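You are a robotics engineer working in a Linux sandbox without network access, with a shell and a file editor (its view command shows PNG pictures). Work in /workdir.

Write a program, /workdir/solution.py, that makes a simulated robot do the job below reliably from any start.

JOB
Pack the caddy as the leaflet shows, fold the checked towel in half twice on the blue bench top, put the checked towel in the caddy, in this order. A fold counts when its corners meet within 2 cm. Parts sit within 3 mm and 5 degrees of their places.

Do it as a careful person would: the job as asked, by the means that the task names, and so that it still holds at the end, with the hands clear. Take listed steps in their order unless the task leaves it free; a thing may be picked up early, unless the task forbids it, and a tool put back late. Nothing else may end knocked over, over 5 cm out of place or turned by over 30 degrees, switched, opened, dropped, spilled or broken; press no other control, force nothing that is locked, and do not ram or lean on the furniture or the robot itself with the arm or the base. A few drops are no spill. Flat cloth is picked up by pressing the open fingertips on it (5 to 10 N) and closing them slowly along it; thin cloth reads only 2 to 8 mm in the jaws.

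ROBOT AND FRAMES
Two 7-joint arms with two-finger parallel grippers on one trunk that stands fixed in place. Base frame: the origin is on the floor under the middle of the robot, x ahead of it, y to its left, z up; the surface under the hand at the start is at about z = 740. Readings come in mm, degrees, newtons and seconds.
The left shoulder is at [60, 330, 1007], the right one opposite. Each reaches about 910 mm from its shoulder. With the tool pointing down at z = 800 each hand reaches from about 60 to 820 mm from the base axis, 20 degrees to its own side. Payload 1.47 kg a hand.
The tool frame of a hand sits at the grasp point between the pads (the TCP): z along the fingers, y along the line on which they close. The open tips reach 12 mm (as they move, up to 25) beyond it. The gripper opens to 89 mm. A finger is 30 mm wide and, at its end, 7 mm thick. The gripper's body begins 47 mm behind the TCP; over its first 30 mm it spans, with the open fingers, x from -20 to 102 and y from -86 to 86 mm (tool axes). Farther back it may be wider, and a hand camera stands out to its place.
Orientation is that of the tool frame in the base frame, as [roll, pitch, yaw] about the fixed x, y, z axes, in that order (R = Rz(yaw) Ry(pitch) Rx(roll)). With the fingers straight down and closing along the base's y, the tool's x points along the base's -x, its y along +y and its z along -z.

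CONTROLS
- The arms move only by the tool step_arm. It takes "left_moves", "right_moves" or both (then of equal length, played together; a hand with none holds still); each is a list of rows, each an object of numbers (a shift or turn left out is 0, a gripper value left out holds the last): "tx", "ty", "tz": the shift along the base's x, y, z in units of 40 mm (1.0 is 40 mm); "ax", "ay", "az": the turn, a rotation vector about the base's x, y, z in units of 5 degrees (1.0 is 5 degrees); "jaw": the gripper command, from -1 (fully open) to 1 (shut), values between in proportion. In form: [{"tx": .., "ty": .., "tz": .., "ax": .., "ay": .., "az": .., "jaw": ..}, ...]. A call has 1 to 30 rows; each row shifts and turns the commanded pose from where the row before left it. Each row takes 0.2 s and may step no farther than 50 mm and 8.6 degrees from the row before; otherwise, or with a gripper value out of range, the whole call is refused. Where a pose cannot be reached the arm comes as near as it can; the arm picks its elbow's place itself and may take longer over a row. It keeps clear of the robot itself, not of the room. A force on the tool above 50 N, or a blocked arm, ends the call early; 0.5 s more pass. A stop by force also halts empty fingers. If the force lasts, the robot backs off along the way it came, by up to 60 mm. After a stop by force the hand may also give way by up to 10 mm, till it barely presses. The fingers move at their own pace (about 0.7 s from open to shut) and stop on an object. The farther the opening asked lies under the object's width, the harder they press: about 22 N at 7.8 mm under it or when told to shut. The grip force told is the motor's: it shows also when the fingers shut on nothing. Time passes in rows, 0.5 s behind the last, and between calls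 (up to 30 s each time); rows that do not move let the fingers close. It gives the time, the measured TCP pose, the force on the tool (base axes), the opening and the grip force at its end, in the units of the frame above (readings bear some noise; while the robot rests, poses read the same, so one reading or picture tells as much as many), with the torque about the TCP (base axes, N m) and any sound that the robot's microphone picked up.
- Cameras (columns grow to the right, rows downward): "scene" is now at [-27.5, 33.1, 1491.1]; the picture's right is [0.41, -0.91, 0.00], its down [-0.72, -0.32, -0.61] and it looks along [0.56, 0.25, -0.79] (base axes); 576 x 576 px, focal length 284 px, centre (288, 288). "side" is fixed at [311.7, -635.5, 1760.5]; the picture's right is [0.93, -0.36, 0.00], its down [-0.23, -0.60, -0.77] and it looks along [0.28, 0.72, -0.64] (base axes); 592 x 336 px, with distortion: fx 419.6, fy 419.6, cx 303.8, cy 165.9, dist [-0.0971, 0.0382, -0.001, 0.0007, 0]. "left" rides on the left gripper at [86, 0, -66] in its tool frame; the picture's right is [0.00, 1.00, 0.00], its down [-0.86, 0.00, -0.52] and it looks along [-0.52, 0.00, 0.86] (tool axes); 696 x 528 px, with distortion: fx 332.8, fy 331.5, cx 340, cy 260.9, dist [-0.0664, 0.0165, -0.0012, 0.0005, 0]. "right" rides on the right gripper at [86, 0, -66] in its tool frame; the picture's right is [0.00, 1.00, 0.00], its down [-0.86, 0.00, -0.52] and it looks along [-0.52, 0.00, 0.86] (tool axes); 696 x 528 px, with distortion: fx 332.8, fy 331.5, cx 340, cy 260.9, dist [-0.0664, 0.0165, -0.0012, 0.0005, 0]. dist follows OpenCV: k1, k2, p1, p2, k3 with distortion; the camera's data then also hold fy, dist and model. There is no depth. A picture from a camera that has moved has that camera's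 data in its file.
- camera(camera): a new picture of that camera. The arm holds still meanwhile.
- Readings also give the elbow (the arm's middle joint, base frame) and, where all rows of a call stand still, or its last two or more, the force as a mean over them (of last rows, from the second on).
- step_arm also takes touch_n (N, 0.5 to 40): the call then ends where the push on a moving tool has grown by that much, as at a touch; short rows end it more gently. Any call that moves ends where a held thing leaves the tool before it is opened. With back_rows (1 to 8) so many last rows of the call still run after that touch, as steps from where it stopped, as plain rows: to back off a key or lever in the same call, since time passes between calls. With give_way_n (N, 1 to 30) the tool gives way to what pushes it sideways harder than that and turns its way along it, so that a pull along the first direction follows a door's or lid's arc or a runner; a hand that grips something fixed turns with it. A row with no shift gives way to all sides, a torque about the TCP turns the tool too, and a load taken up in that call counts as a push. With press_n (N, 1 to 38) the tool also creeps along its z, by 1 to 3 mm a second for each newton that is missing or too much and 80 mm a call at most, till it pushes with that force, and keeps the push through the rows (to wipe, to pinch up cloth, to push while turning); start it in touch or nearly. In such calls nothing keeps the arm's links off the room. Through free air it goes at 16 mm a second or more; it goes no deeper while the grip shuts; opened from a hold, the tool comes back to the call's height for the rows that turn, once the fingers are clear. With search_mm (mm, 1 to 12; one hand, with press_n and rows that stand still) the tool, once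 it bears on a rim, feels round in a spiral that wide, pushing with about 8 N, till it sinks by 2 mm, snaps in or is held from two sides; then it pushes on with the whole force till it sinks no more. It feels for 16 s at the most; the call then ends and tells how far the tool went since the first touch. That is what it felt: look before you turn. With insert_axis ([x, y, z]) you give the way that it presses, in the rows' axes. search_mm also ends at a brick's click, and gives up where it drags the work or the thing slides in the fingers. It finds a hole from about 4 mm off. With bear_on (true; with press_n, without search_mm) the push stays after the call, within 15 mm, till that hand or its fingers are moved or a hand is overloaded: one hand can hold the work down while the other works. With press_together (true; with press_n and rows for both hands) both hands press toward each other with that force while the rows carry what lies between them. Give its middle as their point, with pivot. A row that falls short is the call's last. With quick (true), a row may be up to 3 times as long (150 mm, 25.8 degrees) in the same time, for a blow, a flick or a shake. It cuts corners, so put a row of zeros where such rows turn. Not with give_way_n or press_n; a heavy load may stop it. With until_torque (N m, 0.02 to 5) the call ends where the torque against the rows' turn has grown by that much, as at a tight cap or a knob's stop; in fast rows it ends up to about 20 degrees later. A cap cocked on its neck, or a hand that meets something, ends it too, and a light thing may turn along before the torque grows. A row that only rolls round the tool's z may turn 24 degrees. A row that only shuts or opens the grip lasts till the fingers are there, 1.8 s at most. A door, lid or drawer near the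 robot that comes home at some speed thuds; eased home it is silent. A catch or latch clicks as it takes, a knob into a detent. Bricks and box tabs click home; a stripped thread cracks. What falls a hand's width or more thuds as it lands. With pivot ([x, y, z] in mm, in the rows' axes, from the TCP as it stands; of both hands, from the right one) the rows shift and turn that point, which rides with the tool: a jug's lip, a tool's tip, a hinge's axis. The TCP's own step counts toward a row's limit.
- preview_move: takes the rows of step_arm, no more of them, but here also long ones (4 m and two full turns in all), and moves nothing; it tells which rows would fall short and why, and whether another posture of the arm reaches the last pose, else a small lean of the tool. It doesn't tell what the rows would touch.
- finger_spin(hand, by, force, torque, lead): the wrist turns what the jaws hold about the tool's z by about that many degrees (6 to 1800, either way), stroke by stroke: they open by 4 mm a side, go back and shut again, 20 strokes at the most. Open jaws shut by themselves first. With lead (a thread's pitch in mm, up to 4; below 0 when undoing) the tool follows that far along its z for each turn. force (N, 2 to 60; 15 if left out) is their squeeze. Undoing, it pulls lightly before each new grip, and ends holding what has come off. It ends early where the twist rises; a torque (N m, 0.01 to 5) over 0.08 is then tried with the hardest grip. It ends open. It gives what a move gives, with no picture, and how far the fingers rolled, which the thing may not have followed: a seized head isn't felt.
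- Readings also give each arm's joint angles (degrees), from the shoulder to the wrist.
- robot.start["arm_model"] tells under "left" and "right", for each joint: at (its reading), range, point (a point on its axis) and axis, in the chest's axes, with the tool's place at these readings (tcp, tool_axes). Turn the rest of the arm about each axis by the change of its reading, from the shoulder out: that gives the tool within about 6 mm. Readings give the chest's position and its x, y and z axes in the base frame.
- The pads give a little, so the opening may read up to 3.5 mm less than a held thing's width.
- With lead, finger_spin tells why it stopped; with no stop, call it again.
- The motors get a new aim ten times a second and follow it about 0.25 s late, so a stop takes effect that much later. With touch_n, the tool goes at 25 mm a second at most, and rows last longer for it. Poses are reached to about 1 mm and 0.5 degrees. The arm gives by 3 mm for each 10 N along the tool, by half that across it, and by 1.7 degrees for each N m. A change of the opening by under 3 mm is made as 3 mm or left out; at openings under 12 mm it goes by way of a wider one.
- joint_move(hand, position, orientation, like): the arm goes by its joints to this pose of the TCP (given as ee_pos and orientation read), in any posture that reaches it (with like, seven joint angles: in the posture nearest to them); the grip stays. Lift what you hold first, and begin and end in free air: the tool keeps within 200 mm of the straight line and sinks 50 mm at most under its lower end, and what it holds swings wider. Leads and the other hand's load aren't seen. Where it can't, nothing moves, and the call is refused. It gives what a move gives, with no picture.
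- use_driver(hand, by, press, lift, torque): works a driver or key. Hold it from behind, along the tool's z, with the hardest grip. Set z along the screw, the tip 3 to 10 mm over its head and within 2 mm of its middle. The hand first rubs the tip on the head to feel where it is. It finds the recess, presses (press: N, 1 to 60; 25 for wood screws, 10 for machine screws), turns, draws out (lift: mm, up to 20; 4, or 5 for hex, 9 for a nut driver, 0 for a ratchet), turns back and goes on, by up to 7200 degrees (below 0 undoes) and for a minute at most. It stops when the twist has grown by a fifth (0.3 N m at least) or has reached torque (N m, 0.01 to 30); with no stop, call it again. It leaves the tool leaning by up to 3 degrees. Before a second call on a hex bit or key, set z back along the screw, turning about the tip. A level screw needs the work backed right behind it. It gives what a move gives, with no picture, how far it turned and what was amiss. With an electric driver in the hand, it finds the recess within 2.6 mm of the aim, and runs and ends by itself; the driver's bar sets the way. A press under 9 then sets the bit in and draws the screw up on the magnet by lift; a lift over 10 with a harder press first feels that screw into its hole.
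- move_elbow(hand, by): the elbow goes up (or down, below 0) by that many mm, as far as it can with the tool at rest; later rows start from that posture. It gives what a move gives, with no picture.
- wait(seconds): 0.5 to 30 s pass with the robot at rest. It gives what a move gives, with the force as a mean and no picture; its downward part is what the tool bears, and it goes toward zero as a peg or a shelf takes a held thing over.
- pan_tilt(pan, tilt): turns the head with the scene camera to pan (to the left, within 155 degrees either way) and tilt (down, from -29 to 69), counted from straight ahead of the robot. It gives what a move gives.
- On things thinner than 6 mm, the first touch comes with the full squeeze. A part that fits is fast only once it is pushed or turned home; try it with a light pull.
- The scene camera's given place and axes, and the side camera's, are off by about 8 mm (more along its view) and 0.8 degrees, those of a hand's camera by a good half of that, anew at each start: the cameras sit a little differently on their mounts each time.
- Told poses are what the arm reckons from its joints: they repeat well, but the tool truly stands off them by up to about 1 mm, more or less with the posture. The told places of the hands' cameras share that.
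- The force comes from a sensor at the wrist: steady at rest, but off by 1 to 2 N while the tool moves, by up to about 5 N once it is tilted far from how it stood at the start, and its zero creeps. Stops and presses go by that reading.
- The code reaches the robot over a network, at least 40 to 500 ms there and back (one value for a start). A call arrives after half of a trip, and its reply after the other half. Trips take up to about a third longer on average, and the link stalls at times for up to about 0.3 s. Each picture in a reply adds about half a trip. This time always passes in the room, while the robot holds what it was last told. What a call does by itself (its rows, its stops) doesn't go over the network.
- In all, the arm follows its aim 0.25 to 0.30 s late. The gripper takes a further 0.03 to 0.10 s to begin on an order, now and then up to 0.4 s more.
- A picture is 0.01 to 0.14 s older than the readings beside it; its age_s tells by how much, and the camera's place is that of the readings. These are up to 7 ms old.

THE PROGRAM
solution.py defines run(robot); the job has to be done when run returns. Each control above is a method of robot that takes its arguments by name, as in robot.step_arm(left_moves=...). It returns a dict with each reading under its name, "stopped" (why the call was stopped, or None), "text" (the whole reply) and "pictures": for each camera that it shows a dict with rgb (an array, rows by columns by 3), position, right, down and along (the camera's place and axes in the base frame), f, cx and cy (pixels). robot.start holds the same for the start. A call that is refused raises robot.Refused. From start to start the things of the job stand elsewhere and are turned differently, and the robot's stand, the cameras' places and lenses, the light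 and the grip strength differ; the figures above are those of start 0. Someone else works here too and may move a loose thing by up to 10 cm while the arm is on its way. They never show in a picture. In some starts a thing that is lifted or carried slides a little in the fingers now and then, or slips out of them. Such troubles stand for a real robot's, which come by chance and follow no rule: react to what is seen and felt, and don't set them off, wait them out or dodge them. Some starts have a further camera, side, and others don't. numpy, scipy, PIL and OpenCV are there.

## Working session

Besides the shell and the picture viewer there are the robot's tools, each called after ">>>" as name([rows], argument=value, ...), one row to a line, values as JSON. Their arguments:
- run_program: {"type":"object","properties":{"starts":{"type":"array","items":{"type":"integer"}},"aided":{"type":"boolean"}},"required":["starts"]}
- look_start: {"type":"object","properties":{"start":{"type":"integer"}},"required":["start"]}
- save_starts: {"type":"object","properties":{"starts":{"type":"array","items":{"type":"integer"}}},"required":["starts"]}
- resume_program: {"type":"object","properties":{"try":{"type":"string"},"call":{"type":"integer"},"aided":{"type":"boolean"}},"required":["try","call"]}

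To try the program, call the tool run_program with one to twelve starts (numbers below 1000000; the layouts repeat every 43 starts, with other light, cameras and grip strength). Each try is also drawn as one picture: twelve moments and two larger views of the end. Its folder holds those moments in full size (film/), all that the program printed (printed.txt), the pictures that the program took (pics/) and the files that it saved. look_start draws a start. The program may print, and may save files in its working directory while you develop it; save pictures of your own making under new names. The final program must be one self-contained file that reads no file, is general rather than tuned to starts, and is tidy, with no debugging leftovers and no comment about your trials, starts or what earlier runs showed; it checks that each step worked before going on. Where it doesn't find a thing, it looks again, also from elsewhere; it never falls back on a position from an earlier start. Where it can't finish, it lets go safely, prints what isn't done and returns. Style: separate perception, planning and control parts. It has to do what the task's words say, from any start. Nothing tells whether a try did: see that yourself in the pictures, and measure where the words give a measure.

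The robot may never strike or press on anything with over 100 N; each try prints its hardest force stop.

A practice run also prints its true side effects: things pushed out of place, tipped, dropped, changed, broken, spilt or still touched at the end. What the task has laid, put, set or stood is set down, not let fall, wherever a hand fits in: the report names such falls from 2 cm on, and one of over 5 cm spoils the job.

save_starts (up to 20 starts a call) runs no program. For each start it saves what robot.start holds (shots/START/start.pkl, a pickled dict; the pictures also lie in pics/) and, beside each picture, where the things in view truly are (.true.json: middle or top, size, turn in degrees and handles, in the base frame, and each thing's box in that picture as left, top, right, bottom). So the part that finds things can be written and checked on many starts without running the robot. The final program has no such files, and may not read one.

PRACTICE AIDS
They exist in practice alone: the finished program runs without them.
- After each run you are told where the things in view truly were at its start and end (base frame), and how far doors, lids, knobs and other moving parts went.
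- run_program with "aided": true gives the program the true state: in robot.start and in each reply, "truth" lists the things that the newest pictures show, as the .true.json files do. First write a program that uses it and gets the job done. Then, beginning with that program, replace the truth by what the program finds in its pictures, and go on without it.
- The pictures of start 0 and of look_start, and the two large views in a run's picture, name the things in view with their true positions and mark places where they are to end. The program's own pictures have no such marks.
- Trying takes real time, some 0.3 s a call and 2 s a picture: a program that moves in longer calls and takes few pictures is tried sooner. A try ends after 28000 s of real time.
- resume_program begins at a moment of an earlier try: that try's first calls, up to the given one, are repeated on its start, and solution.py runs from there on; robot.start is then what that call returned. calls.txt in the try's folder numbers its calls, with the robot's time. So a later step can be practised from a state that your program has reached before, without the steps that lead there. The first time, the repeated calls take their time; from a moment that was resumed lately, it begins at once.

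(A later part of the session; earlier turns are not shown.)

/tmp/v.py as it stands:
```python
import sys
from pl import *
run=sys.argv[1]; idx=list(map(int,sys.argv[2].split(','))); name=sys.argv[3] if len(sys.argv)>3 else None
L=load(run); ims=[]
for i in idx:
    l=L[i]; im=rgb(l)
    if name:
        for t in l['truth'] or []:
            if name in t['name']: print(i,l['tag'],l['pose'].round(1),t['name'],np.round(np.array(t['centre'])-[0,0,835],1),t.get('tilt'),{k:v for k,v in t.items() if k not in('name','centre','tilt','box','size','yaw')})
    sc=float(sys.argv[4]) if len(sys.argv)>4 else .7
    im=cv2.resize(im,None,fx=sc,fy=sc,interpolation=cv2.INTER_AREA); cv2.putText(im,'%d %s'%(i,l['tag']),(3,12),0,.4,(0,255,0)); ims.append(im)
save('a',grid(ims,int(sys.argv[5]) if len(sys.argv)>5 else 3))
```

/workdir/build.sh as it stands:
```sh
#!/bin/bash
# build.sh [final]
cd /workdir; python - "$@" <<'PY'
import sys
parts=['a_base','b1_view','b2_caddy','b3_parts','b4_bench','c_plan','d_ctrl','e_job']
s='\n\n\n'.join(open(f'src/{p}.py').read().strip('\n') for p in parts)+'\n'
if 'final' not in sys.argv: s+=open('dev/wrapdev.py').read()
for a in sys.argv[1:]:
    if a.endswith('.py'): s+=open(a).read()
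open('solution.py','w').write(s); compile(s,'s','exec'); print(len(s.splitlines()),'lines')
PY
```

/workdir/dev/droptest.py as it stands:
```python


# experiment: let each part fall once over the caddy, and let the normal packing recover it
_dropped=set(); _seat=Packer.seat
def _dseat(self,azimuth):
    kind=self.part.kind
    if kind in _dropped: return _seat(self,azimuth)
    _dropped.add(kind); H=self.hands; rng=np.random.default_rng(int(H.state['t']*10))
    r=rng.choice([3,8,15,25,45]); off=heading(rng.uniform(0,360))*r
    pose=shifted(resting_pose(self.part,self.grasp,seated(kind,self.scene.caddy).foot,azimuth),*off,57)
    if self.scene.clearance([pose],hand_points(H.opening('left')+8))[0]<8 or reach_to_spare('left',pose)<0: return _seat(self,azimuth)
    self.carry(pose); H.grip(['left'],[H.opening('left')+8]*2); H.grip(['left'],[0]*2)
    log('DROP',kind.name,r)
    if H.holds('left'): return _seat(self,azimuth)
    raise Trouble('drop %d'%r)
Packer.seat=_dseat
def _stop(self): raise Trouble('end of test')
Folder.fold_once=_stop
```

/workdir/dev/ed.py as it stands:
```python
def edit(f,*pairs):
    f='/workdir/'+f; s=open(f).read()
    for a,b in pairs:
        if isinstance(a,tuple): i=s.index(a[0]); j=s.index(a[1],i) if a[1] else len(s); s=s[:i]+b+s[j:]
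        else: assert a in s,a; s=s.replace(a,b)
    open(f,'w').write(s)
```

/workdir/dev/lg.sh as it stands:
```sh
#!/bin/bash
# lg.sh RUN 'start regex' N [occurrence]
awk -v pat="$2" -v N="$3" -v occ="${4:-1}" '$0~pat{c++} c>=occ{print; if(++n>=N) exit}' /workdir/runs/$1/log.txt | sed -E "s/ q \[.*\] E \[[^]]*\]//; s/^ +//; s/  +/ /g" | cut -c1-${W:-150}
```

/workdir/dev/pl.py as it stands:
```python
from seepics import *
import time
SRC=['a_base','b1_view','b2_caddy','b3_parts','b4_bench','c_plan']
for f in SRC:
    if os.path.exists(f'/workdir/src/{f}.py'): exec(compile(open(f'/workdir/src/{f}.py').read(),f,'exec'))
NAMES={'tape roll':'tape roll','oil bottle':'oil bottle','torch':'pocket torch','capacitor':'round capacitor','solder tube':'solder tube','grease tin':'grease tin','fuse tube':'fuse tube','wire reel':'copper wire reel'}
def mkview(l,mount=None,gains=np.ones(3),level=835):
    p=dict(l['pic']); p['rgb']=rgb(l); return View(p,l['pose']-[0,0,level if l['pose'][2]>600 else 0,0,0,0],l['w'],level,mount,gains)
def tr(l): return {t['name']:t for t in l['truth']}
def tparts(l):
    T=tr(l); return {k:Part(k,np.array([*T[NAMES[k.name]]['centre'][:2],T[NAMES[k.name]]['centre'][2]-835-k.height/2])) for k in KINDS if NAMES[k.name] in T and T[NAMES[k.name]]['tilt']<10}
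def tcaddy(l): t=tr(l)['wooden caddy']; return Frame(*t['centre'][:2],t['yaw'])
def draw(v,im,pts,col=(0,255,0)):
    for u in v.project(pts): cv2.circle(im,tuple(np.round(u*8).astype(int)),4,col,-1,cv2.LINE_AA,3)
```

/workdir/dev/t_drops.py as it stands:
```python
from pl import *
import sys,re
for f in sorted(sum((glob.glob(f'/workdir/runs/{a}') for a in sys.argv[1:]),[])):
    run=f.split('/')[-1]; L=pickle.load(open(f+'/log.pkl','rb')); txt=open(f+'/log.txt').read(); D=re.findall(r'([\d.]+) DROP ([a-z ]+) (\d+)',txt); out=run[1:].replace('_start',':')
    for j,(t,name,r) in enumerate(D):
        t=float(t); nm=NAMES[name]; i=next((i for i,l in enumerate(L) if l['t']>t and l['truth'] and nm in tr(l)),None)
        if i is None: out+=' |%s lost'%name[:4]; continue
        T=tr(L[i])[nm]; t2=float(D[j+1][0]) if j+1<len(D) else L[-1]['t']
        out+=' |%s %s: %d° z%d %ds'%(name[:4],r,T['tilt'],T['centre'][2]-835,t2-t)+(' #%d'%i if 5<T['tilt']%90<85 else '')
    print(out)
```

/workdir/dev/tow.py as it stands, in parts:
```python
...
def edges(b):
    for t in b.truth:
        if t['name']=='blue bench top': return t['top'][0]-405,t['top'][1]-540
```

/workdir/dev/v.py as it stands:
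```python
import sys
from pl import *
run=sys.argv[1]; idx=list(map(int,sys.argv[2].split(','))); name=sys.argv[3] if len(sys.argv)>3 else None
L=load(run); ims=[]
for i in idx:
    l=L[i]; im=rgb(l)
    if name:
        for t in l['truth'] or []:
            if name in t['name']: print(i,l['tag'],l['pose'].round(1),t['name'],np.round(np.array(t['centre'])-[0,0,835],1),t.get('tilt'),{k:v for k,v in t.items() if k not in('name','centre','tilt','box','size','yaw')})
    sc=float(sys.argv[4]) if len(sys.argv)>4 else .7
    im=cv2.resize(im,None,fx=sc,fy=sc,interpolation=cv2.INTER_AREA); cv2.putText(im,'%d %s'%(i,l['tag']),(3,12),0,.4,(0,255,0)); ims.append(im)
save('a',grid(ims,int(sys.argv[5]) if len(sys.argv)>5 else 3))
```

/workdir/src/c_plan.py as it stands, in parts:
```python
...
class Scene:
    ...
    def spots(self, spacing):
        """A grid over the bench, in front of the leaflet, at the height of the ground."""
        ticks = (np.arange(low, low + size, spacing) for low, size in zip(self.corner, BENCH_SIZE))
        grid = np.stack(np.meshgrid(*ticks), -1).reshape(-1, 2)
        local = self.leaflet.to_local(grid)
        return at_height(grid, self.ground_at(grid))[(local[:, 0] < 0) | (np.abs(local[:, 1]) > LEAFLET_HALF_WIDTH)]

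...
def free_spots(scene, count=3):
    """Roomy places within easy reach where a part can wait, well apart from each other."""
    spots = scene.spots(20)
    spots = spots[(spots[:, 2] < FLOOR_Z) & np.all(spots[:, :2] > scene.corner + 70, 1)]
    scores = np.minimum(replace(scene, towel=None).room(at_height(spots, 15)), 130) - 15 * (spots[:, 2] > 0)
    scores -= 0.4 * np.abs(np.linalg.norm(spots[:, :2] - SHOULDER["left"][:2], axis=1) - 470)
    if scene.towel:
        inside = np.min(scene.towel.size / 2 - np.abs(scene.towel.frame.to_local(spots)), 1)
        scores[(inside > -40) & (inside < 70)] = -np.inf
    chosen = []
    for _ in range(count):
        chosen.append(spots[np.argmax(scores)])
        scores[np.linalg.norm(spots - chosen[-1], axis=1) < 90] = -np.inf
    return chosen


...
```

```bash
cd /workdir/dev; W=170 ./lg.sh 059_start110 'PIC 59' 24; ./py v.py 059_start110 59,60,61 capac .6 3
```

```text
366.8 PIC 59 study
366.8 > note_packed ((. . .) (capacitor))
366.8 refine_part (0.00 capa@[498.4, 520.9, 8.0])
366.8 refine_part (0.00 capa@[498.4, 520.9, 30.0])
366.8 refine_part (1.22 capa@[247.4, -96.0, 14.0] ax[0.38, -0.92, 0.0])
366.8 search_askew (1.23 capa@[247.4, -95.6, 15.0] ax[0.38, -0.92, -0.02])
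366.8 study True
366.8 search_for True
366.8 > transfer ((capa@[247.4, -96.0, 14.0] ax[0.38, -0.92, 0.0] [267.0, -143.4, 32.3, -67.5, -25.0, 0.0] [396.3, 122.4, 1.5] 18.31 0))
371.9 . l 13 [266.4, -142.9, 89.8, -67.1, -24.8, 0.2] F [1.0, -2.2, -0.7] w 46.1 0.1 
371.9 PIC 60 approach
371.9 > follow_parts ((.))
371.9 refine_part (0.66 sold@[364.5, -52.2, 0.0])
371.9 refine_part (0.09 capa@[251.9, -84.1, 14.0] ax[0.16, -0.99, 0.0])
371.9 search_part (0.38 capa@[330.3, -8.4, 1.5])
371.9 search_part (1.04 capa@[293.0, -164.5, 14.0] ax[0.94, 0.35, 0.0])
371.9 refine_part (1.04 capa@[293.0, -164.5, 14.0] ax[0.94, 0.35, 0.0])
371.9 > transfer ((capa@[293.0, -164.5, 14.0] ax[0.94, 0.35, 0.0] [341.1, -146.4, 32.3, 20.6, -25.0, 0.0] [396.3, 122.4, 1.5] 18.31 0))
376.5 . l 15 [341.9, -146.9, 91.7, 20.3, -25.0, -0.1] F [0.7, -1.3, -0.1] w 46.1 0.0 
376.5 PIC 61 approach
376.5 > follow_parts ((.))
376.5 refine_part (0.09 capa@[289.5, -157.9, 14.0] ax[0.98, 0.2, 0.0])
376.5 search_part (0.42 capa@[175.3, -163.9, 0.0])
376.5 search_part (0.62 capa@[289.0, -256.1, 14.0] ax[0.01, 1.0, 0.0])
59 study [ 258.  -129.1  148.3 -141.7   -5.2   -0.3] round capacitor [ 256. -120.   14.] 90 {'foot_top_z': [832.0, 865.0]}
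59 study [ 258.  -129.1  148.3 -141.7   -5.2   -0.3] run capacitor [ 481. -328.  -86.] 0 {'foot_top_z': [740.0, 758.0]}
60 approach [ 2.664e+02 -1.429e+02  8.980e+01 -6.710e+01 -2.480e+01  2.000e-01] round capacitor [ 321. -161.   14.] 90 {'foot_top_z': [833.0, 865.0]}
60 approach [ 2.664e+02 -1.429e+02  8.980e+01 -6.710e+01 -2.480e+01  2.000e-01] run capacitor [ 481. -328.  -86.] 0 {'foot_top_z': [740.0, 758.0]}
61 approach [ 3.419e+02 -1.469e+02  9.170e+01  2.030e+01 -2.500e+01 -1.000e-01] round capacitor [ 966.  455. -821.] 90 {'foot_top_z': [-4.0, 32.0]}
61 approach [ 3.419e+02 -1.469e+02  9.170e+01  2.030e+01 -2.500e+01 -1.000e-01] run capacitor [ 481. -333.  -86.] 0 {'foot_top_z': [740.0, 758.0]}
```

View /workdir/view/a.png

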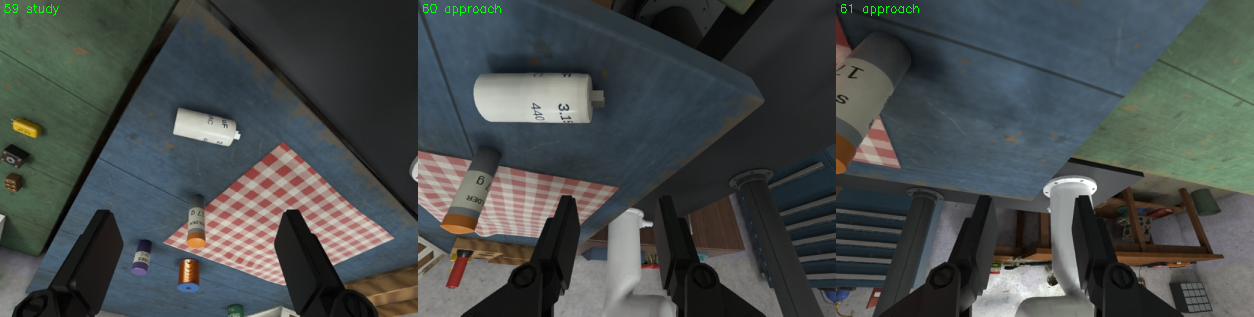

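```bash
cd /workdir/dev; cat > e1.py <<'E'
from ed import edit
edit('src/c_plan.py',
('''    """Roomy places within easy reach where a part can wait, well apart from each other."""''','''    """Roomy places within easy reach where a part can wait, well apart from each other and from the bench's edges."""'''),
('''    scores -= 0.4 * np.abs(np.linalg''','''    scores += 0.6 * np.min(spots[:, :2] - scene.corner, 1).clip(0, 180)
    scores -= 0.4 * np.abs(np.linalg'''))
E
./py e1.py; rm e1.py; grep -n -B14 -A12 "no free way" ../runs/059_start114/log.txt | sed -E "s/ q \[.*\] E \[[^]]*\]//; s/  +/ /g" | cut -c1-160;  grep -B22 -A3 "did not go into" ../runs/059_start113/log.txt | sed -E "s/ q \[.*\] E \[[^]]*\]//; s/  +/ /g" | cut -c1-160
```

```text
215- 227.5 PIC 32 seat
216- 227.5 find_held_part torc@[506.9, 912.4, 28.8]
217- 227.5 fit_caddy (F(449.9,765.2,15.7) -0.35 [] 0.86)
218- 228.9 . l 2 [505.0, 910.4, 167.9, 52.7, 14.8, 0.1] F [0.3, -0.1, -1.0] w 28.1 27.8 
219- 233.3 . l 19 ('touch_n', 3) [505.4, 910.7, 119.7, 52.7, 14.8, 0.2] F [0.4, 0.3, -0.3] w 28.1 28.1 stopped in row 19 (left hand): the force on the tool chan
220- 233.3 seat True
221- 234.7 . l 3 [504.5, 910.3, 119.7, 52.7, 14.8, 0.2] F [0.3, -0.2, -0.1] w 37.1 0.0 
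222- 236.3 . l 5 [505.3, 909.9, 213.7, 52.7, 15.0, 0.2] F [0.5, -0.1, -0.3] w 36.8 0.0 
223- 236.3 PIC 33 transfer
224- 236.3 fit_caddy (F(449.9,765.5,15.8) -0.21 [] 0.79)
225- 236.3 > note_packed ((.) (torch))
226- 236.3 refine_part (0.85 torc@[506.9, 912.0, 8.0])
227- 236.3 refine_part (0.57 torc@[508.9, 915.0, 30.0])
228- 236.3 > transfer ((capa@[832.1, 381.0, 0.0] [825.7, 380.6, 57.9, 3.8, 30.0, 0.0] [446.4, 895.6, 8.0] 35.66 0))
229: 236.3 PRINT Packing the capacitor: there is no free way for the hand.
230- 238.2 . l 3 [504.7, 910.2, 213.5, 52.7, 14.9, 0.2] F [0.4, -0.2, -0.3] w 56.8 0.0 
231- 239.1 . l 1 [499.4, 902.8, 213.4, 52.7, 14.9, 0.1] F [0.2, -0.1, 0.0] w 56.8 0.0 
232- 239.1 > transfer ((capa@[832.1, 381.0, 0.0] [825.7, 380.6, 57.9, 3.8, 30.0, 0.0] [446.4, 895.6, 8.0] 35.66 0))
233- 243.5 . l 17 [825.5, 381.6, 119.9, 3.3, 29.8, 0.3] F [0.2, -0.3, -0.8] w 46.1 0.1 
234- 243.5 PIC 34 approach
235- 243.5 > follow_parts ((.))
236- 243.5 refine_part (1.14 capa@[833.8, 382.5, 0.0])
237- 243.5 refine_part (1.14 capa@[833.8, 382.5, 0.0])
238- 243.5 > take (capa@[833.8, 382.5, 0.0] [827.5, 382.1, 57.9, 3.8, 30.0, 0.0])
239- 244.6 . l 1 [827.9, 382.6, 112.5, 4.1, 30.1, -0.3] F [0.1, -0.2, -0.3] w 46.1 0.1 
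240- 247.4 . l 11 ('touch_n', 6) [828.0, 382.5, 57.0, 3.4, 29.9, 0.3] F [0.2, 0.0, 0.1] w 46.1 0.0 
241- 250.6 . l 8 [828.0, 382.5, 57.4, 3.4, 29.9, 0.3] F [0.1, 0.0, 0.0] w 27.5 26.3 
 314.7 > seat (43.81)
 323.6 . l 34 [530.9, 782.0, 134.8, 46.2, 64.8, -3.4] F [1.1, 0.1, -1.8] w 27.1 27.0 
 328.5 . l 17 [403.4, 337.5, 325.0, 0.3, 2.1, 1.1] F [-0.1, -0.1, -0.7] w 27.1 26.4 
 328.5 > unwind (left)
 347.5 . l 17 [530.8, 780.8, 135.2, 43.5, 64.8, 0.1] F [1.1, -0.1, -1.3] w 27.1 26.7 
 347.5 PIC 51 seat
 347.5 find_held_part torc@[540.6, 790.2, 64.9]
 347.5 fit_caddy (F(423.9,684.2,349.4) 0.01 [] 0.23)
 347.5 outline_caddy (0.09 F(524.2,675.8,337.4))
 347.5 fit_caddy (F(534.1,687.6,330.9) -11.37 [] 0.10)
 352.4 . l 17 [399.2, 331.7, 330.0, 0.0, 0.1, 0.3] F [-0.3, 0.0, -0.1] w 27.1 27.0 
 352.4 > unwind (left)
 359.1 . l 17 [529.6, 782.0, 225.0, 44.2, 65.1, -0.3] F [1.2, -0.3, -1.4] w 27.1 26.8 
 359.1 PIC 52 seat
 359.1 find_held_part torc@[539.7, 791.5, 154.8]
 359.1 fit_caddy (F(435.5,672.8,355.1) -0.32 [] 0.33)
 359.1 outline_caddy (0.09 F(554.2,648.8,343.4))
 359.1 fit_caddy (F(578.2,645.7,344.5) -28.50 [] 0.26)
 359.1 seat False
 359.1 > set_down ([397.2, -62.2, 70.3, -49.3, 65.0, 0.0])
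 369.6 . l 36 [396.9, -62.4, 94.8, -48.9, 64.9, -0.3] F [1.2, -0.1, -1.3] w 27.1 26.8 
 371.5 . l 12 ('touch_n', 3) [396.9, -62.5, 82.3, -48.9, 64.9, -0.3] F [1.1, -0.4, -0.2] w 27.1 27.5 stopped in row 7 (left hand): the force on the tool changed
 371.5 PRINT Packing the torch: it did not go into its seat.
 372.6 . l 11 ('touch_n', 3) [396.8, -62.4, 82.3, -48.9, 65.0, -0.2] F [0.9, 0.2, 0.7] w 27.1 27.2 stopped in row 2 (left hand): the force on the tool changed b
 374.0 . l 3 [396.8, -62.4, 82.4, -48.9, 64.9, -0.3] F [1.1, -0.1, -0.2] w 46.8 0.1 
 375.9 . l 6 [397.2, -61.5, 169.7, -49.3, 65.0, -0.2] F [1.1, -0.3, -0.4] w 46.8 0.1 
```

```bash
cd /workdir; ./build.sh dev/droptest.py
```

```text
2028 lines
```

>>> run_program(starts=[112,115,116,120,121,122], aided=true)

```text
start 112: the program ran to its end; ended at 983 s after 506 calls; force stops 0; side effects: none; picture: runs/060_start112/film.png
truly, at the start (base frame, mm): wooden caddy middle [456.0, 590.0, 861.0], turned -98.0 degrees; oil bottle middle [766.0, 364.0, 890.0], turned -19.0 degrees; tape roll middle [731.0, 264.0, 844.0], turned -66.0 degrees; round capacitor middle [474.0, -65.0, 869.0], turned 176.0 degrees; pocket torch middle [583.0, 328.0, 890.0], turned -7.0 degrees; grease tin middle [699.0, 389.0, 858.0], turned -90.0 degrees; solder tube middle [625.0, 61.0, 872.0], turned -33.0 degrees; copper wire reel middle [580.0, 400.0, 860.0], turned 87.0 degrees; fuse tube middle [620.0, 171.0, 862.0], turned 58.0 degrees; checked towel middle [411.0, 195.0, 836.0], its own corners [[271.0, 17.0, 836.0], [550.0, 18.0, 836.0], [544.0, 372.0, 836.0], [274.0, 374.0, 836.0]], 99% lying open; blue bench top top [635.0, 395.0, 835.0], turned -90.0 degrees; caddy top [399.0,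 599.0, 843.0], turned -98.0 degrees
truly, at the end (base frame, mm): wooden caddy middle [453.0, 590.0, 861.0], turned -99.0 degrees; oil bottle middle [593.0, 665.0, 898.0], turned 22.0 degrees; tape roll middle [582.0, 601.0, 874.0], turned -84.0 degrees; round capacitor middle [573.0, 540.0, 877.0], turned -138.0 degrees; pocket torch middle [564.0, 478.0, 898.0], turned 6.0 degrees; grease tin middle [532.0, 672.0, 866.0], turned -166.0 degrees; solder tube middle [522.0, 611.0, 880.0], turned 102.0 degrees; copper wire reel middle [513.0, 548.0, 868.0], turned 153.0 degrees; fuse tube middle [502.0, 488.0, 870.0], turned 138.0 degrees; checked towel middle [411.0, 195.0, 836.0], its own corners [[271.0, 17.0, 836.0], [550.0, 18.0, 836.0], [544.0, 372.0, 836.0], [274.0, 374.0, 836.0]], 99% lying open; blue bench top top [635.0, 395.0, 835.0], turned -90.0 degrees; caddy top [396.0, 599.0, 843.0], turned -99.0 degrees; caddy leaflet middle [789.0, 673.0, 968.0], turned -99.0 degrees
Packing the tape roll: drop 45.
Packing the oil bottle: it slipped out.
Packing the capacitor: it slipped out.
Packing the solder tube: drop 8.
Packing the grease tin: drop 3.
Packing the grease tin: stopped in row 3 (left hand): the held thing left the tool; the commanded pose is now the measured one.
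Packing the fuse tube: drop 15.
Packing the wire reel: drop 8.
Giving up: end of test.
Not done: the first fold, the second fold, putting the towel in the caddy.

start 115: the program ran to its end; ended at 869 s after 388 calls; force stops 0; side effects: none; picture: runs/060_start115/film.png
truly, at the start (base frame, mm): wooden caddy middle [432.0, 685.0, 861.0], turned 80.0 degrees; oil bottle middle [716.0, -4.0, 890.0], turned -60.0 degrees; tape roll middle [720.0, 98.0, 844.0], turned 49.0 degrees; round capacitor middle [620.0, -59.0, 869.0], turned 0.0 degrees; pocket torch middle [439.0, 406.0, 890.0], turned -131.0 degrees; grease tin middle [612.0, 353.0, 858.0], turned 165.0 degrees; solder tube middle [500.0, -103.0, 872.0], turned 149.0 degrees; copper wire reel middle [618.0, 214.0, 860.0], turned -56.0 degrees; fuse tube middle [623.0, 142.0, 862.0], turned -23.0 degrees; checked towel middle [391.0, 200.0, 836.0], its own corners [[254.0, 19.0, 836.0], [533.0, 25.0, 836.0], [520.0, 380.0, 836.0], [251.0, 376.0, 836.0]], 100% lying open; blue bench top top [635.0, 395.0, 835.0], turned -90.0 degrees; caddy top [489.0, 675.0, 843.0], turned 80.0 degrees; open fan base middle [590.0, -490.0, 775.0], turned -90.0 degrees; run capacitor middle [530.0, -278.0, 749.0], turned -82.0 degrees; speed switch middle [610.0, -283.0, 750.0], turned -96.0 degrees; cross screw middle [535.0, -683.0, 760.0], turned 90.0 degrees
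truly, at the end (base frame, mm): wooden caddy middle [432.0, 685.0, 861.0], turned 80.0 degrees; oil bottle middle [291.0, 612.0, 898.0], turned 17.0 degrees; tape roll middle [303.0, 676.0, 874.0], turned 129.0 degrees; round capacitor middle [312.0, 737.0, 877.0], turned 124.0 degrees; pocket torch middle [324.0, 799.0, 898.0], turned -88.0 degrees; grease tin middle [352.0, 603.0, 866.0], turned -10.0 degrees; solder tube middle [363.0, 666.0, 880.0], turned 146.0 degrees; copper wire reel middle [373.0, 726.0, 868.0], turned 57.0 degrees; fuse tube middle [383.0, 788.0, 870.0], turned 166.0 degrees; checked towel middle [391.0, 200.0, 836.0], its own corners [[254.0, 19.0, 836.0], [533.0, 25.0, 836.0], [520.0, 380.0, 836.0], [251.0, 376.0, 836.0]], 100% lying open; blue bench top top [635.0, 395.0, 835.0], turned -90.0 degrees; caddy top [489.0, 675.0, 843.0], turned 80.0 degrees; dustpan middle [10.0, 710.0, 832.0], turned 90.0 degrees
Packing the tape roll: drop 3.
Packing the oil bottle: it slipped out.
Packing the capacitor: drop 45.
Packing the capacitor: stopped in row 2 (left hand): the held thing left the tool; the commanded pose is now the measured one.
Packing the solder tube: drop 45.
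Packing the grease tin: drop 45.
Packing the fuse tube: drop 3.
Packing the wire reel: drop 15.
Giving up: end of test.
Not done: the first fold, the second fold, putting the towel in the caddy.

start 116: the program ran to its end; ended at 1062 s after 489 calls; force stops 0; side effects: none; picture: runs/060_start116/film.png
truly, at the start (base frame, mm): wooden caddy middle [424.0, 663.0, 861.0], turned 2.0 degrees; oil bottle middle [706.0, 112.0, 890.0], turned -11.0 degrees; tape roll middle [684.0, 471.0, 844.0], turned 127.0 degrees; round capacitor middle [624.0, 96.0, 869.0], turned 35.0 degrees; pocket torch middle [544.0, 238.0, 890.0], turned -89.0 degrees; grease tin middle [547.0, 428.0, 858.0], turned -175.0 degrees; solder tube middle [634.0, 273.0, 872.0], turned -32.0 degrees; copper wire reel middle [786.0, 274.0, 860.0], turned -16.0 degrees; fuse tube middle [529.0, 17.0, 862.0], turned 143.0 degrees; checked towel middle [338.0, 266.0, 836.0], its own corners [[190.0, 94.0, 836.0], [469.0, 83.0, 836.0], [478.0, 437.0, 836.0], [209.0, 450.0, 836.0]], 100% lying open; blue bench top top [585.0, 495.0, 835.0], turned -90.0 degrees; caddy top [426.0, 605.0, 843.0], turned 2.0 degrees; open fan base middle [540.0, -390.0, 775.0], turned -90.0 degrees
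truly, at the end (base frame, mm): wooden caddy middle [414.0, 667.0, 861.0], turned 3.0 degrees; oil bottle middle [313.0, 788.0, 898.0], turned -31.0 degrees; tape roll middle [376.0, 791.0, 874.0], turned 106.0 degrees; round capacitor middle [439.0, 795.0, 877.0], turned -68.0 degrees; pocket torch middle [500.0, 798.0, 898.0], turned -31.0 degrees; grease tin middle [316.0, 726.0, 866.0], turned -170.0 degrees; solder tube middle [381.0, 729.0, 880.0], turned 127.0 degrees; copper wire reel middle [441.0, 734.0, 868.0], turned -50.0 degrees; fuse tube middle [504.0, 738.0, 870.0], turned 160.0 degrees; checked towel middle [338.0, 266.0, 836.0], its own corners [[190.0, 94.0, 836.0], [469.0, 83.0, 836.0], [478.0, 437.0, 836.0], [209.0, 450.0, 836.0]], 100% lying open; blue bench top top [585.0, 495.0, 835.0], turned -90.0 degrees; caddy top [417.0, 609.0, 843.0], turned 3.0 degrees; caddy leaflet middle [712.0, 763.0, 968.0], turned -94.0 degrees; open fan base middle [540.0, -390.0, 775.0], turned -90.0 degrees
Packing the tape roll: drop 8.
Packing the oil bottle: drop 45.
Packing the torch: it did not go into its seat.
Packing the capacitor: drop 3.
Packing the solder tube: drop 45.
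Packing the grease tin: drop 15.
Packing the fuse tube: drop 45.
Packing the wire reel: drop 25.
Giving up: end of test.
Not done: the first fold, the second fold, putting the towel in the caddy.

start 120: the program ran to its end; ended at 1254 s after 580 calls; force stops 0; side effects: none; picture: runs/060_start120/film.png
truly, at the start (base frame, mm): wooden caddy middle [418.0, 619.0, 861.0], turned -90.0 degrees; oil bottle middle [525.0, 263.0, 890.0], turned 71.0 degrees; tape roll middle [610.0, 162.0, 844.0], turned -21.0 degrees; round capacitor middle [516.0, -23.0, 869.0], turned -96.0 degrees; pocket torch middle [614.0, 444.0, 890.0], turned -95.0 degrees; grease tin middle [679.0, 351.0, 858.0], turned 165.0 degrees; solder tube middle [504.0, -97.0, 872.0], turned -143.0 degrees; copper wire reel middle [572.0, 69.0, 860.0], turned -115.0 degrees; fuse tube middle [700.0, 12.0, 862.0], turned -172.0 degrees; checked towel middle [352.0, 174.0, 836.0], its own corners [[203.0, 2.0, 836.0], [482.0, -10.0, 836.0], [493.0, 345.0, 836.0], [224.0, 359.0, 836.0]], 100% lying open; blue bench top top [585.0, 395.0, 835.0], turned -90.0 degrees; caddy top [360.0, 620.0, 843.0], turned -90.0 degrees
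truly, at the end (base frame, mm): wooden caddy middle [418.0, 618.0, 861.0], turned -91.0 degrees; oil bottle middle [545.0, 712.0, 898.0], turned 137.0 degrees; tape roll middle [632.0, 647.0, 862.0], turned 121.0 degrees; round capacitor middle [544.0, 584.0, 877.0], turned 9.0 degrees; pocket torch middle [543.0, 523.0, 898.0], turned -14.0 degrees; grease tin middle [483.0, 712.0, 866.0], turned 65.0 degrees; solder tube middle [483.0, 648.0, 880.0], turned 137.0 degrees; copper wire reel middle [483.0, 585.0, 868.0], turned 113.0 degrees; fuse tube middle [482.0, 523.0, 870.0], turned 118.0 degrees; checked towel middle [352.0, 174.0, 836.0], its own corners [[203.0, 2.0, 836.0], [482.0, -10.0, 836.0], [493.0, 345.0, 836.0], [224.0, 359.0, 836.0]], 100% lying open; blue bench top top [585.0, 395.0, 835.0], turned -90.0 degrees; caddy top [360.0, 619.0, 843.0], turned -91.0 degrees; caddy leaflet middle [724.0, 715.0, 968.0], turned -85.0 degrees; open fan base middle [540.0, -490.0, 775.0], turned -90.0 degrees
Packing the tape roll: drop 3.
Packing the tape roll: the fingers did not come down on it.
Packing the tape roll: there is no way to move it.
Packing the tape roll: there is no way to move it.
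Packing the tape roll: there is no way to move it.
Packing the tape roll: there is no way to move it.
Packing the oil bottle: it slipped out.
Packing the capacitor: it slipped out.
Packing the solder tube: drop 45.
Packing the grease tin: drop 8.
Packing the fuse tube: drop 8.
Packing the wire reel: drop 25.
Packing the tape roll: there is no way to move it.
Packing the tape roll: there is no way to move it.
Packing the tape roll: there is no way to move it.
Packing the tape roll: there is no way to move it.
Packing the tape roll: there is no way to move it.
Packing the tape roll: there is no way to move it.
Giving up: end of test.
Not done: packing the tape roll, the first fold, the second fold, putting the towel in the caddy.

start 121: the program ran to its end; ended at 1441 s after 679 calls; force stops 0; side effects: none; picture: runs/060_start121/film.png
truly, at the start (base frame, mm): wooden caddy middle [393.0, 738.0, 861.0], turned 98.0 degrees; oil bottle middle [361.0, -8.0, 890.0], turned -118.0 degrees; tape roll middle [576.0, 243.0, 844.0], turned -107.0 degrees; round capacitor middle [528.0, 433.0, 869.0], turned 52.0 degrees; pocket torch middle [572.0, 492.0, 890.0], turned 87.0 degrees; grease tin middle [448.0, 519.0, 858.0], turned -25.0 degrees; solder tube middle [652.0, 292.0, 872.0], turned 142.0 degrees; copper wire reel middle [637.0, 27.0, 860.0], turned 35.0 degrees; fuse tube middle [423.0, 21.0, 862.0], turned 174.0 degrees; checked towel middle [327.0, 222.0, 836.0], its own corners [[193.0, 39.0, 836.0], [472.0, 50.0, 836.0], [453.0, 404.0, 836.0], [184.0, 395.0, 836.0]], 99% lying open; blue bench top top [585.0, 445.0, 835.0], turned -90.0 degrees; caddy top [450.0, 746.0, 843.0], turned 98.0 degrees; caddy leaflet middle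 [740.0, 584.0, 968.0], turned -96.0 degrees
truly, at the end (base frame, mm): wooden caddy middle [393.0, 738.0, 861.0], turned 98.0 degrees; oil bottle middle [281.0, 628.0, 898.0], turned -1.0 degrees; tape roll middle [272.0, 692.0, 874.0], turned -48.0 degrees; round capacitor middle [264.0, 753.0, 877.0], turned 61.0 degrees; pocket torch middle [255.0, 814.0, 898.0], turned 105.0 degrees; grease tin middle [341.0, 635.0, 866.0], turned -19.0 degrees; solder tube middle [332.0, 700.0, 880.0], turned 31.0 degrees; copper wire reel middle [324.0, 760.0, 868.0], turned -92.0 degrees; fuse tube middle [316.0, 823.0, 870.0], turned -103.0 degrees; checked towel middle [327.0, 222.0, 836.0], its own corners [[193.0, 39.0, 836.0], [472.0, 50.0, 836.0], [453.0, 404.0, 836.0], [184.0, 395.0, 836.0]], 99% lying open; blue bench top top [585.0, 445.0, 835.0], turned -90.0 degrees; caddy top [450.0, 746.0, 843.0], turned 98.0 degrees; dustpan middle [-40.0, 760.0, 832.0], turned 90.0 degrees; open fan base middle [540.0, -440.0, 775.0], turned -90.0 degrees
Packing the tape roll: drop 3.
Packing the oil bottle: it slipped out.
Packing the capacitor: drop 8.
Packing the solder tube: drop 45.
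Packing the solder tube: the fingers did not come down on it.
Packing the solder tube: the fingers did not come down on it.
Packing the solder tube: the fingers did not come down on it.
Packing the solder tube: the fingers did not come down on it.
Packing the solder tube: the fingers did not come down on it.
Packing the grease tin: drop 3.
Packing the grease tin: it did not go into its seat.
Packing the grease tin: it did not go into its seat.
Packing the grease tin: it did not go into its seat.
Packing the wire reel: drop 3.
Giving up: end of test.
Not done: the first fold, the second fold, putting the towel in the caddy.

start 122: the program ran to its end; ended at 1142 s after 579 calls; force stops 0; side effects: none; picture: runs/060_start122/film.png
truly, at the start (base frame, mm): wooden caddy middle [394.0, 704.0, 861.0], turned -104.0 degrees; oil bottle middle [538.0, 157.0, 890.0], turned -12.0 degrees; tape roll middle [454.0, 473.0, 844.0], turned 75.0 degrees; round capacitor middle [711.0, 276.0, 869.0], turned -34.0 degrees; pocket torch middle [539.0, 345.0, 890.0], turned 174.0 degrees; grease tin middle [746.0, 159.0, 858.0], turned -175.0 degrees; solder tube middle [474.0, -69.0, 872.0], turned -174.0 degrees; copper wire reel middle [563.0, 97.0, 860.0], turned -85.0 degrees; fuse tube middle [639.0, 45.0, 862.0], turned 167.0 degrees; checked towel middle [369.0, 166.0, 836.0], its own corners [[232.0, -16.0, 836.0], [512.0, -8.0, 836.0], [497.0, 346.0, 836.0], [228.0, 341.0, 836.0]], 100% lying open; blue bench top top [585.0, 395.0, 835.0], turned -90.0 degrees; caddy top [337.0, 718.0, 843.0], turned -104.0 degrees; open fan base middle [540.0, -490.0, 775.0], turned -90.0 degrees; run capacitor middle [480.0, -278.0, 749.0], turned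 -82.0 degrees
truly, at the end (base frame, mm): wooden caddy middle [394.0, 704.0, 861.0], turned -104.0 degrees; oil bottle middle [539.0, 765.0, 898.0], turned 58.0 degrees; tape roll middle [524.0, 703.0, 874.0], turned 40.0 degrees; round capacitor middle [508.0, 642.0, 877.0], turned 132.0 degrees; pocket torch middle [493.0, 581.0, 898.0], turned -163.0 degrees; grease tin middle [479.0, 778.0, 866.0], turned 134.0 degrees; solder tube middle [463.0, 718.0, 880.0], turned -143.0 degrees; copper wire reel middle [453.0, 663.0, 883.0], turned 160.0 degrees; fuse tube middle [434.0, 598.0, 870.0], turned 22.0 degrees; checked towel middle [369.0, 166.0, 836.0], its own corners [[232.0, -16.0, 836.0], [512.0, -8.0, 836.0], [497.0, 346.0, 836.0], [228.0, 341.0, 836.0]], 100% lying open; blue bench top top [585.0, 395.0, 835.0], turned -90.0 degrees; caddy top [337.0, 718.0, 843.0], turned -104.0 degrees; caddy leaflet middle [767.0, 531.0, 968.0], turned -96.0 degrees; open fan base middle [540.0, -490.0, 775.0], turned -90.0 degrees
Packing the tape roll: drop 3.
Packing the oil bottle: it slipped out.
Packing the capacitor: it slipped out.
Packing the grease tin: drop 15.
Packing the fuse tube: drop 3.
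Packing the fuse tube: the fingers met something on their way down.
Packing the wire reel: drop 45.
Giving up: end of test.
Not done: packing the wire reel, the first fold, the second fold, putting the towel in the caddy.
```

```bash
cd /workdir/dev; ./py t_drops.py '060*'; W=175 ./lg.sh 060_start122 'DROP wire' 900 | grep "transfer (\|drag (\|search_askew\|seat [TF]\|take (\|search_for [TF(]\|PIC.*pack_all" | cut -c1-175 | head -40
```

```text
60:112 |tape 45: 0° z39 78s |oil  15: 0° z63 47s |torc 3: 1° z64 50s |capa 15: 0° z42 48s |sold 8: 89° z41 147s |grea 3: 31° z46 292s #62 |fuse 15: 0° z57 76s |wire 8: 44° z47 177s #121
60:115 |tape 3: 34° z54 136s #9 |oil  25: 0° z63 47s |torc 15: 1° z85 39s |capa 45: 90° z44 172s |sold 45: 0° z45 74s |grea 45: 0° z53 76s |fuse 3: 90° z43 169s |wire 15: 0° z55 75s
60:116 |tape 8: 38° z53 161s #9 |oil  45: 89° z48 81s |torc 45: 1° z85 137s |capa 3: 90° z44 191s |sold 45: 0° z45 65s |grea 15: 52° z46 120s #86 |fuse 45: 89° z13 172s |wire 25: 0° z55 61s
60:120 |tape 3: 122° z28 218s #9 |oil  15: 0° z63 67s |torc 25: 0° z85 36s |capa 15: 0° z42 59s |sold 45: 90° z41 270s |grea 8: 48° z46 208s #99 |fuse 8: 90° z43 120s |wire 25: 0° z55 199s
60:121 |tape 3: 0° z39 66s |oil  8: 13° z74 122s #19 |torc 15: 0° z86 31s |capa 8: 89° z44 98s |sold 45: 121° z35 171s #56 |grea 3: 75° z53 534s #83 |wire 3: 36° z47 349s #155
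60:122 |tape 3: 35° z53 112s #9 |oil  45: 0° z63 53s |torc 8: 6° z84 34s #34 |capa 15: 0° z42 51s |sold 15: 0° z68 33s |grea 15: 0° z53 74s |fuse 3: 38° z49 134s #60 |wire 45: 111° z48 588s #82
551.7 > search_for (wire reel [491.1, 673.2, 91.3])
569.1 search_askew (1.02 wire@[440.8, 643.9, 38.3] ax[0.55, 0.76, 0.35])
569.1 search_for True
569.1 > drag ((wire@[440.8, 643.9, 38.3] ax[0.55, 0.76, 0.35] [462.4, 676.4, 101.4, 70.2, 0.0, 0.0] [-21.8, -30.4, -6.0]))
588.6 > search_for (wire reel [432.6, 632.7, 41.1])
605.0 search_askew (1.00 wire@[439.6, 643.9, 38.5] ax[0.58, 0.74, 0.34])
605.0 search_for True
605.0 > drag ((wire@[439.6, 643.9, 38.5] ax[0.58, 0.74, 0.34] [465.7, 673.9, 100.9, 60.1, 0.0, 0.0] [-23.4, -29.5, -6.0]))
625.8 > search_for (wire reel [431.1, 632.6, 40.9])
643.8 search_askew (1.02 wire@[439.6, 643.5, 39.7] ax[0.58, 0.75, 0.31])
643.8 search_for True
643.8 > drag ((wire@[439.6, 643.5, 39.7] ax[0.58, 0.75, 0.31] [465.0, 675.3, 101.1, 70.1, 0.0, 0.0] [-23.1, -30.2, -6.0]))
663.8 > search_for (wire reel [431.2, 633.0, 41.5])
681.1 search_askew (1.02 wire@[440.0, 643.0, 39.1] ax[0.55, 0.77, 0.31])
681.1 search_for True
681.1 > drag ((wire@[440.0, 643.0, 39.1] ax[0.55, 0.77, 0.31] [462.4, 676.9, 100.5, 70.2, 0.0, 0.0] [-22.1, -30.9, -6.0]))
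700.6 > search_for (wire reel [431.7, 631.4, 41.0])
717.3 search_askew (1.02 wire@[440.0, 643.4, 38.9] ax[0.56, 0.76, 0.32])
717.3 search_for True
717.3 > drag ((wire@[440.0, 643.4, 38.9] ax[0.56, 0.76, 0.32] [463.7, 675.9, 100.7, 70.1, 0.0, 0.0] [-22.6, -30.4, -6.0]))
737.0 > search_for (wire reel [431.3, 632.0, 41.0])
753.6 search_askew (1.01 wire@[439.5, 643.4, 39.1] ax[0.58, 0.75, 0.31])
753.6 search_for True
753.6 > drag ((wire@[439.5, 643.4, 39.1] ax[0.58, 0.75, 0.31] [464.9, 675.2, 100.6, 70.1, 0.0, 0.0] [-23.1, -30.1, -6.0]))
773.1 > search_for (wire reel [430.8, 631.9, 41.0])
789.5 search_askew (1.02 wire@[439.8, 643.2, 39.1] ax[0.57, 0.76, 0.31])
789.5 search_for True
789.5 > drag ((wire@[439.8, 643.2, 39.1] ax[0.57, 0.76, 0.31] [463.8, 676.0, 100.6, 70.1, 0.0, 0.0] [-22.7, -30.5, -6.0]))
808.6 > search_for (wire reel [431.3, 631.7, 41.0])
825.7 search_askew (1.02 wire@[439.8, 643.1, 39.1] ax[0.57, 0.76, 0.31])
825.7 search_for True
835.0 PIC 129 pack_all
837.7 PIC 130 pack_all
837.7 > drag ((wire@[439.8, 643.1, 39.1] ax[0.57, 0.76, 0.31] [463.7, 676.0, 100.5, 70.1, 0.0, 0.0] [-22.6, -30.5, -6.0]))
850.4 > search_for (wire reel [431.1, 631.1, 40.9])
867.7 search_askew (1.01 wire@[439.7, 643.4, 39.5] ax[0.58, 0.75, 0.32])
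867.7 search_for True
867.7 > drag ((wire@[439.7, 643.4, 39.5] ax[0.58, 0.75, 0.32] [464.8, 674.8, 101.3, 70.1, 0.0, 0.0] [-23.1, -30.1, -6.0]))
887.1 > search_for (wire reel [431.0, 632.8, 41.5])
903.5 search_askew (1.01 wire@[439.5, 643.5, 39.5] ax[0.58, 0.75, 0.32])
```

```bash
cd /workdir/dev; ./lg.sh 060_start122 '> drag ..wire' 14 | grep " l "; ./lg.sh 060_start120 'DROP tape' 120 | grep "drag (\|search_askew\|PRINT\|touch_n" | head -6; ./py v.py 060_start122 84,85,87 wire .55 3 >/dev/null; cp ../view/a.png /tmp/a1.png; ./py v.py 060_start120 9,10,12 tape .55 3 | head -1; python -c "
import cv2,numpy as np
cv2.imwrite('/workdir/view/a.png',np.vstack([cv2.imread('/tmp/a1.png'),cv2.imread('/workdir/view/a.png')]))"
```

```text
574.0 . l 10 [399.5, 329.7, 329.5, -0.1, -0.1, -0.1] F [0.4, -0.2, 0.0] w 21.8 0.1 
579.2 . l 10 [462.5, 675.9, 176.5, 70.4, 0.3, 0.1] F [0.5, -0.5, -0.4] w 21.8 0.1 
582.0 . l 5 [462.3, 677.9, 116.2, 69.9, -0.1, -0.3] F [0.2, -0.4, 0.3] w 21.8 0.1 
584.4 . l 10 ('touch_n', 1.5) [462.9, 677.1, 99.0, 70.4, 0.2, 0.1] F [1.0, -0.7, 0.6] w 21.8 0.2 stopped in row 9 (left hand): the force on the tool c
586.9 . l 9 ('press_n', 3) [440.4, 646.4, 94.5, 70.4, -0.0, 0.3] F [0.3, -0.4, 1.3] w 21.8 0.0 
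588.6 . l 5 [440.7, 646.4, 139.0, 70.4, -0.0, 0.2] F [0.6, -0.6, -0.2] w 21.8 0.0 
590.1 . l 4 [416.7, 579.4, 227.5, 74.0, 21.1, 0.2] F [0.3, -0.3, -0.1] w 88.7 0.1 
67.8 PRINT Packing the tape roll: drop 3.
93.9 search_askew (1.20 tape@[619.5, 644.0, 21.8] ax[-0.86, -0.04, 0.51])
93.9 > drag ((tape@[619.5, 644.0, 21.8] ax[-0.86, -0.04, 0.51] [600.5, 647.2, 83.1, -0.4, 40.0, 0.0] [34.5, 1.7, -6.0]))
109.4 . l 10 ('touch_n', 1.5) [601.3, 647.0, 74.3, -0.5, 40.4, 0.1] F [-0.1, -0.9, 0.3] w 26.7 0.0 
109.4 PRINT Packing the tape roll: the fingers did not come down on it.
132.6 search_askew (1.20 tape@[619.6, 644.2, 21.8] ax[-0.86, -0.04, 0.51])
9 search_for [5.275e+02 5.955e+02 2.274e+02 6.790e+01 2.130e+01 2.000e-01] tape roll [611. 644.  28.] 122 {'foot_top_z': [825.0, 900.0]}
```

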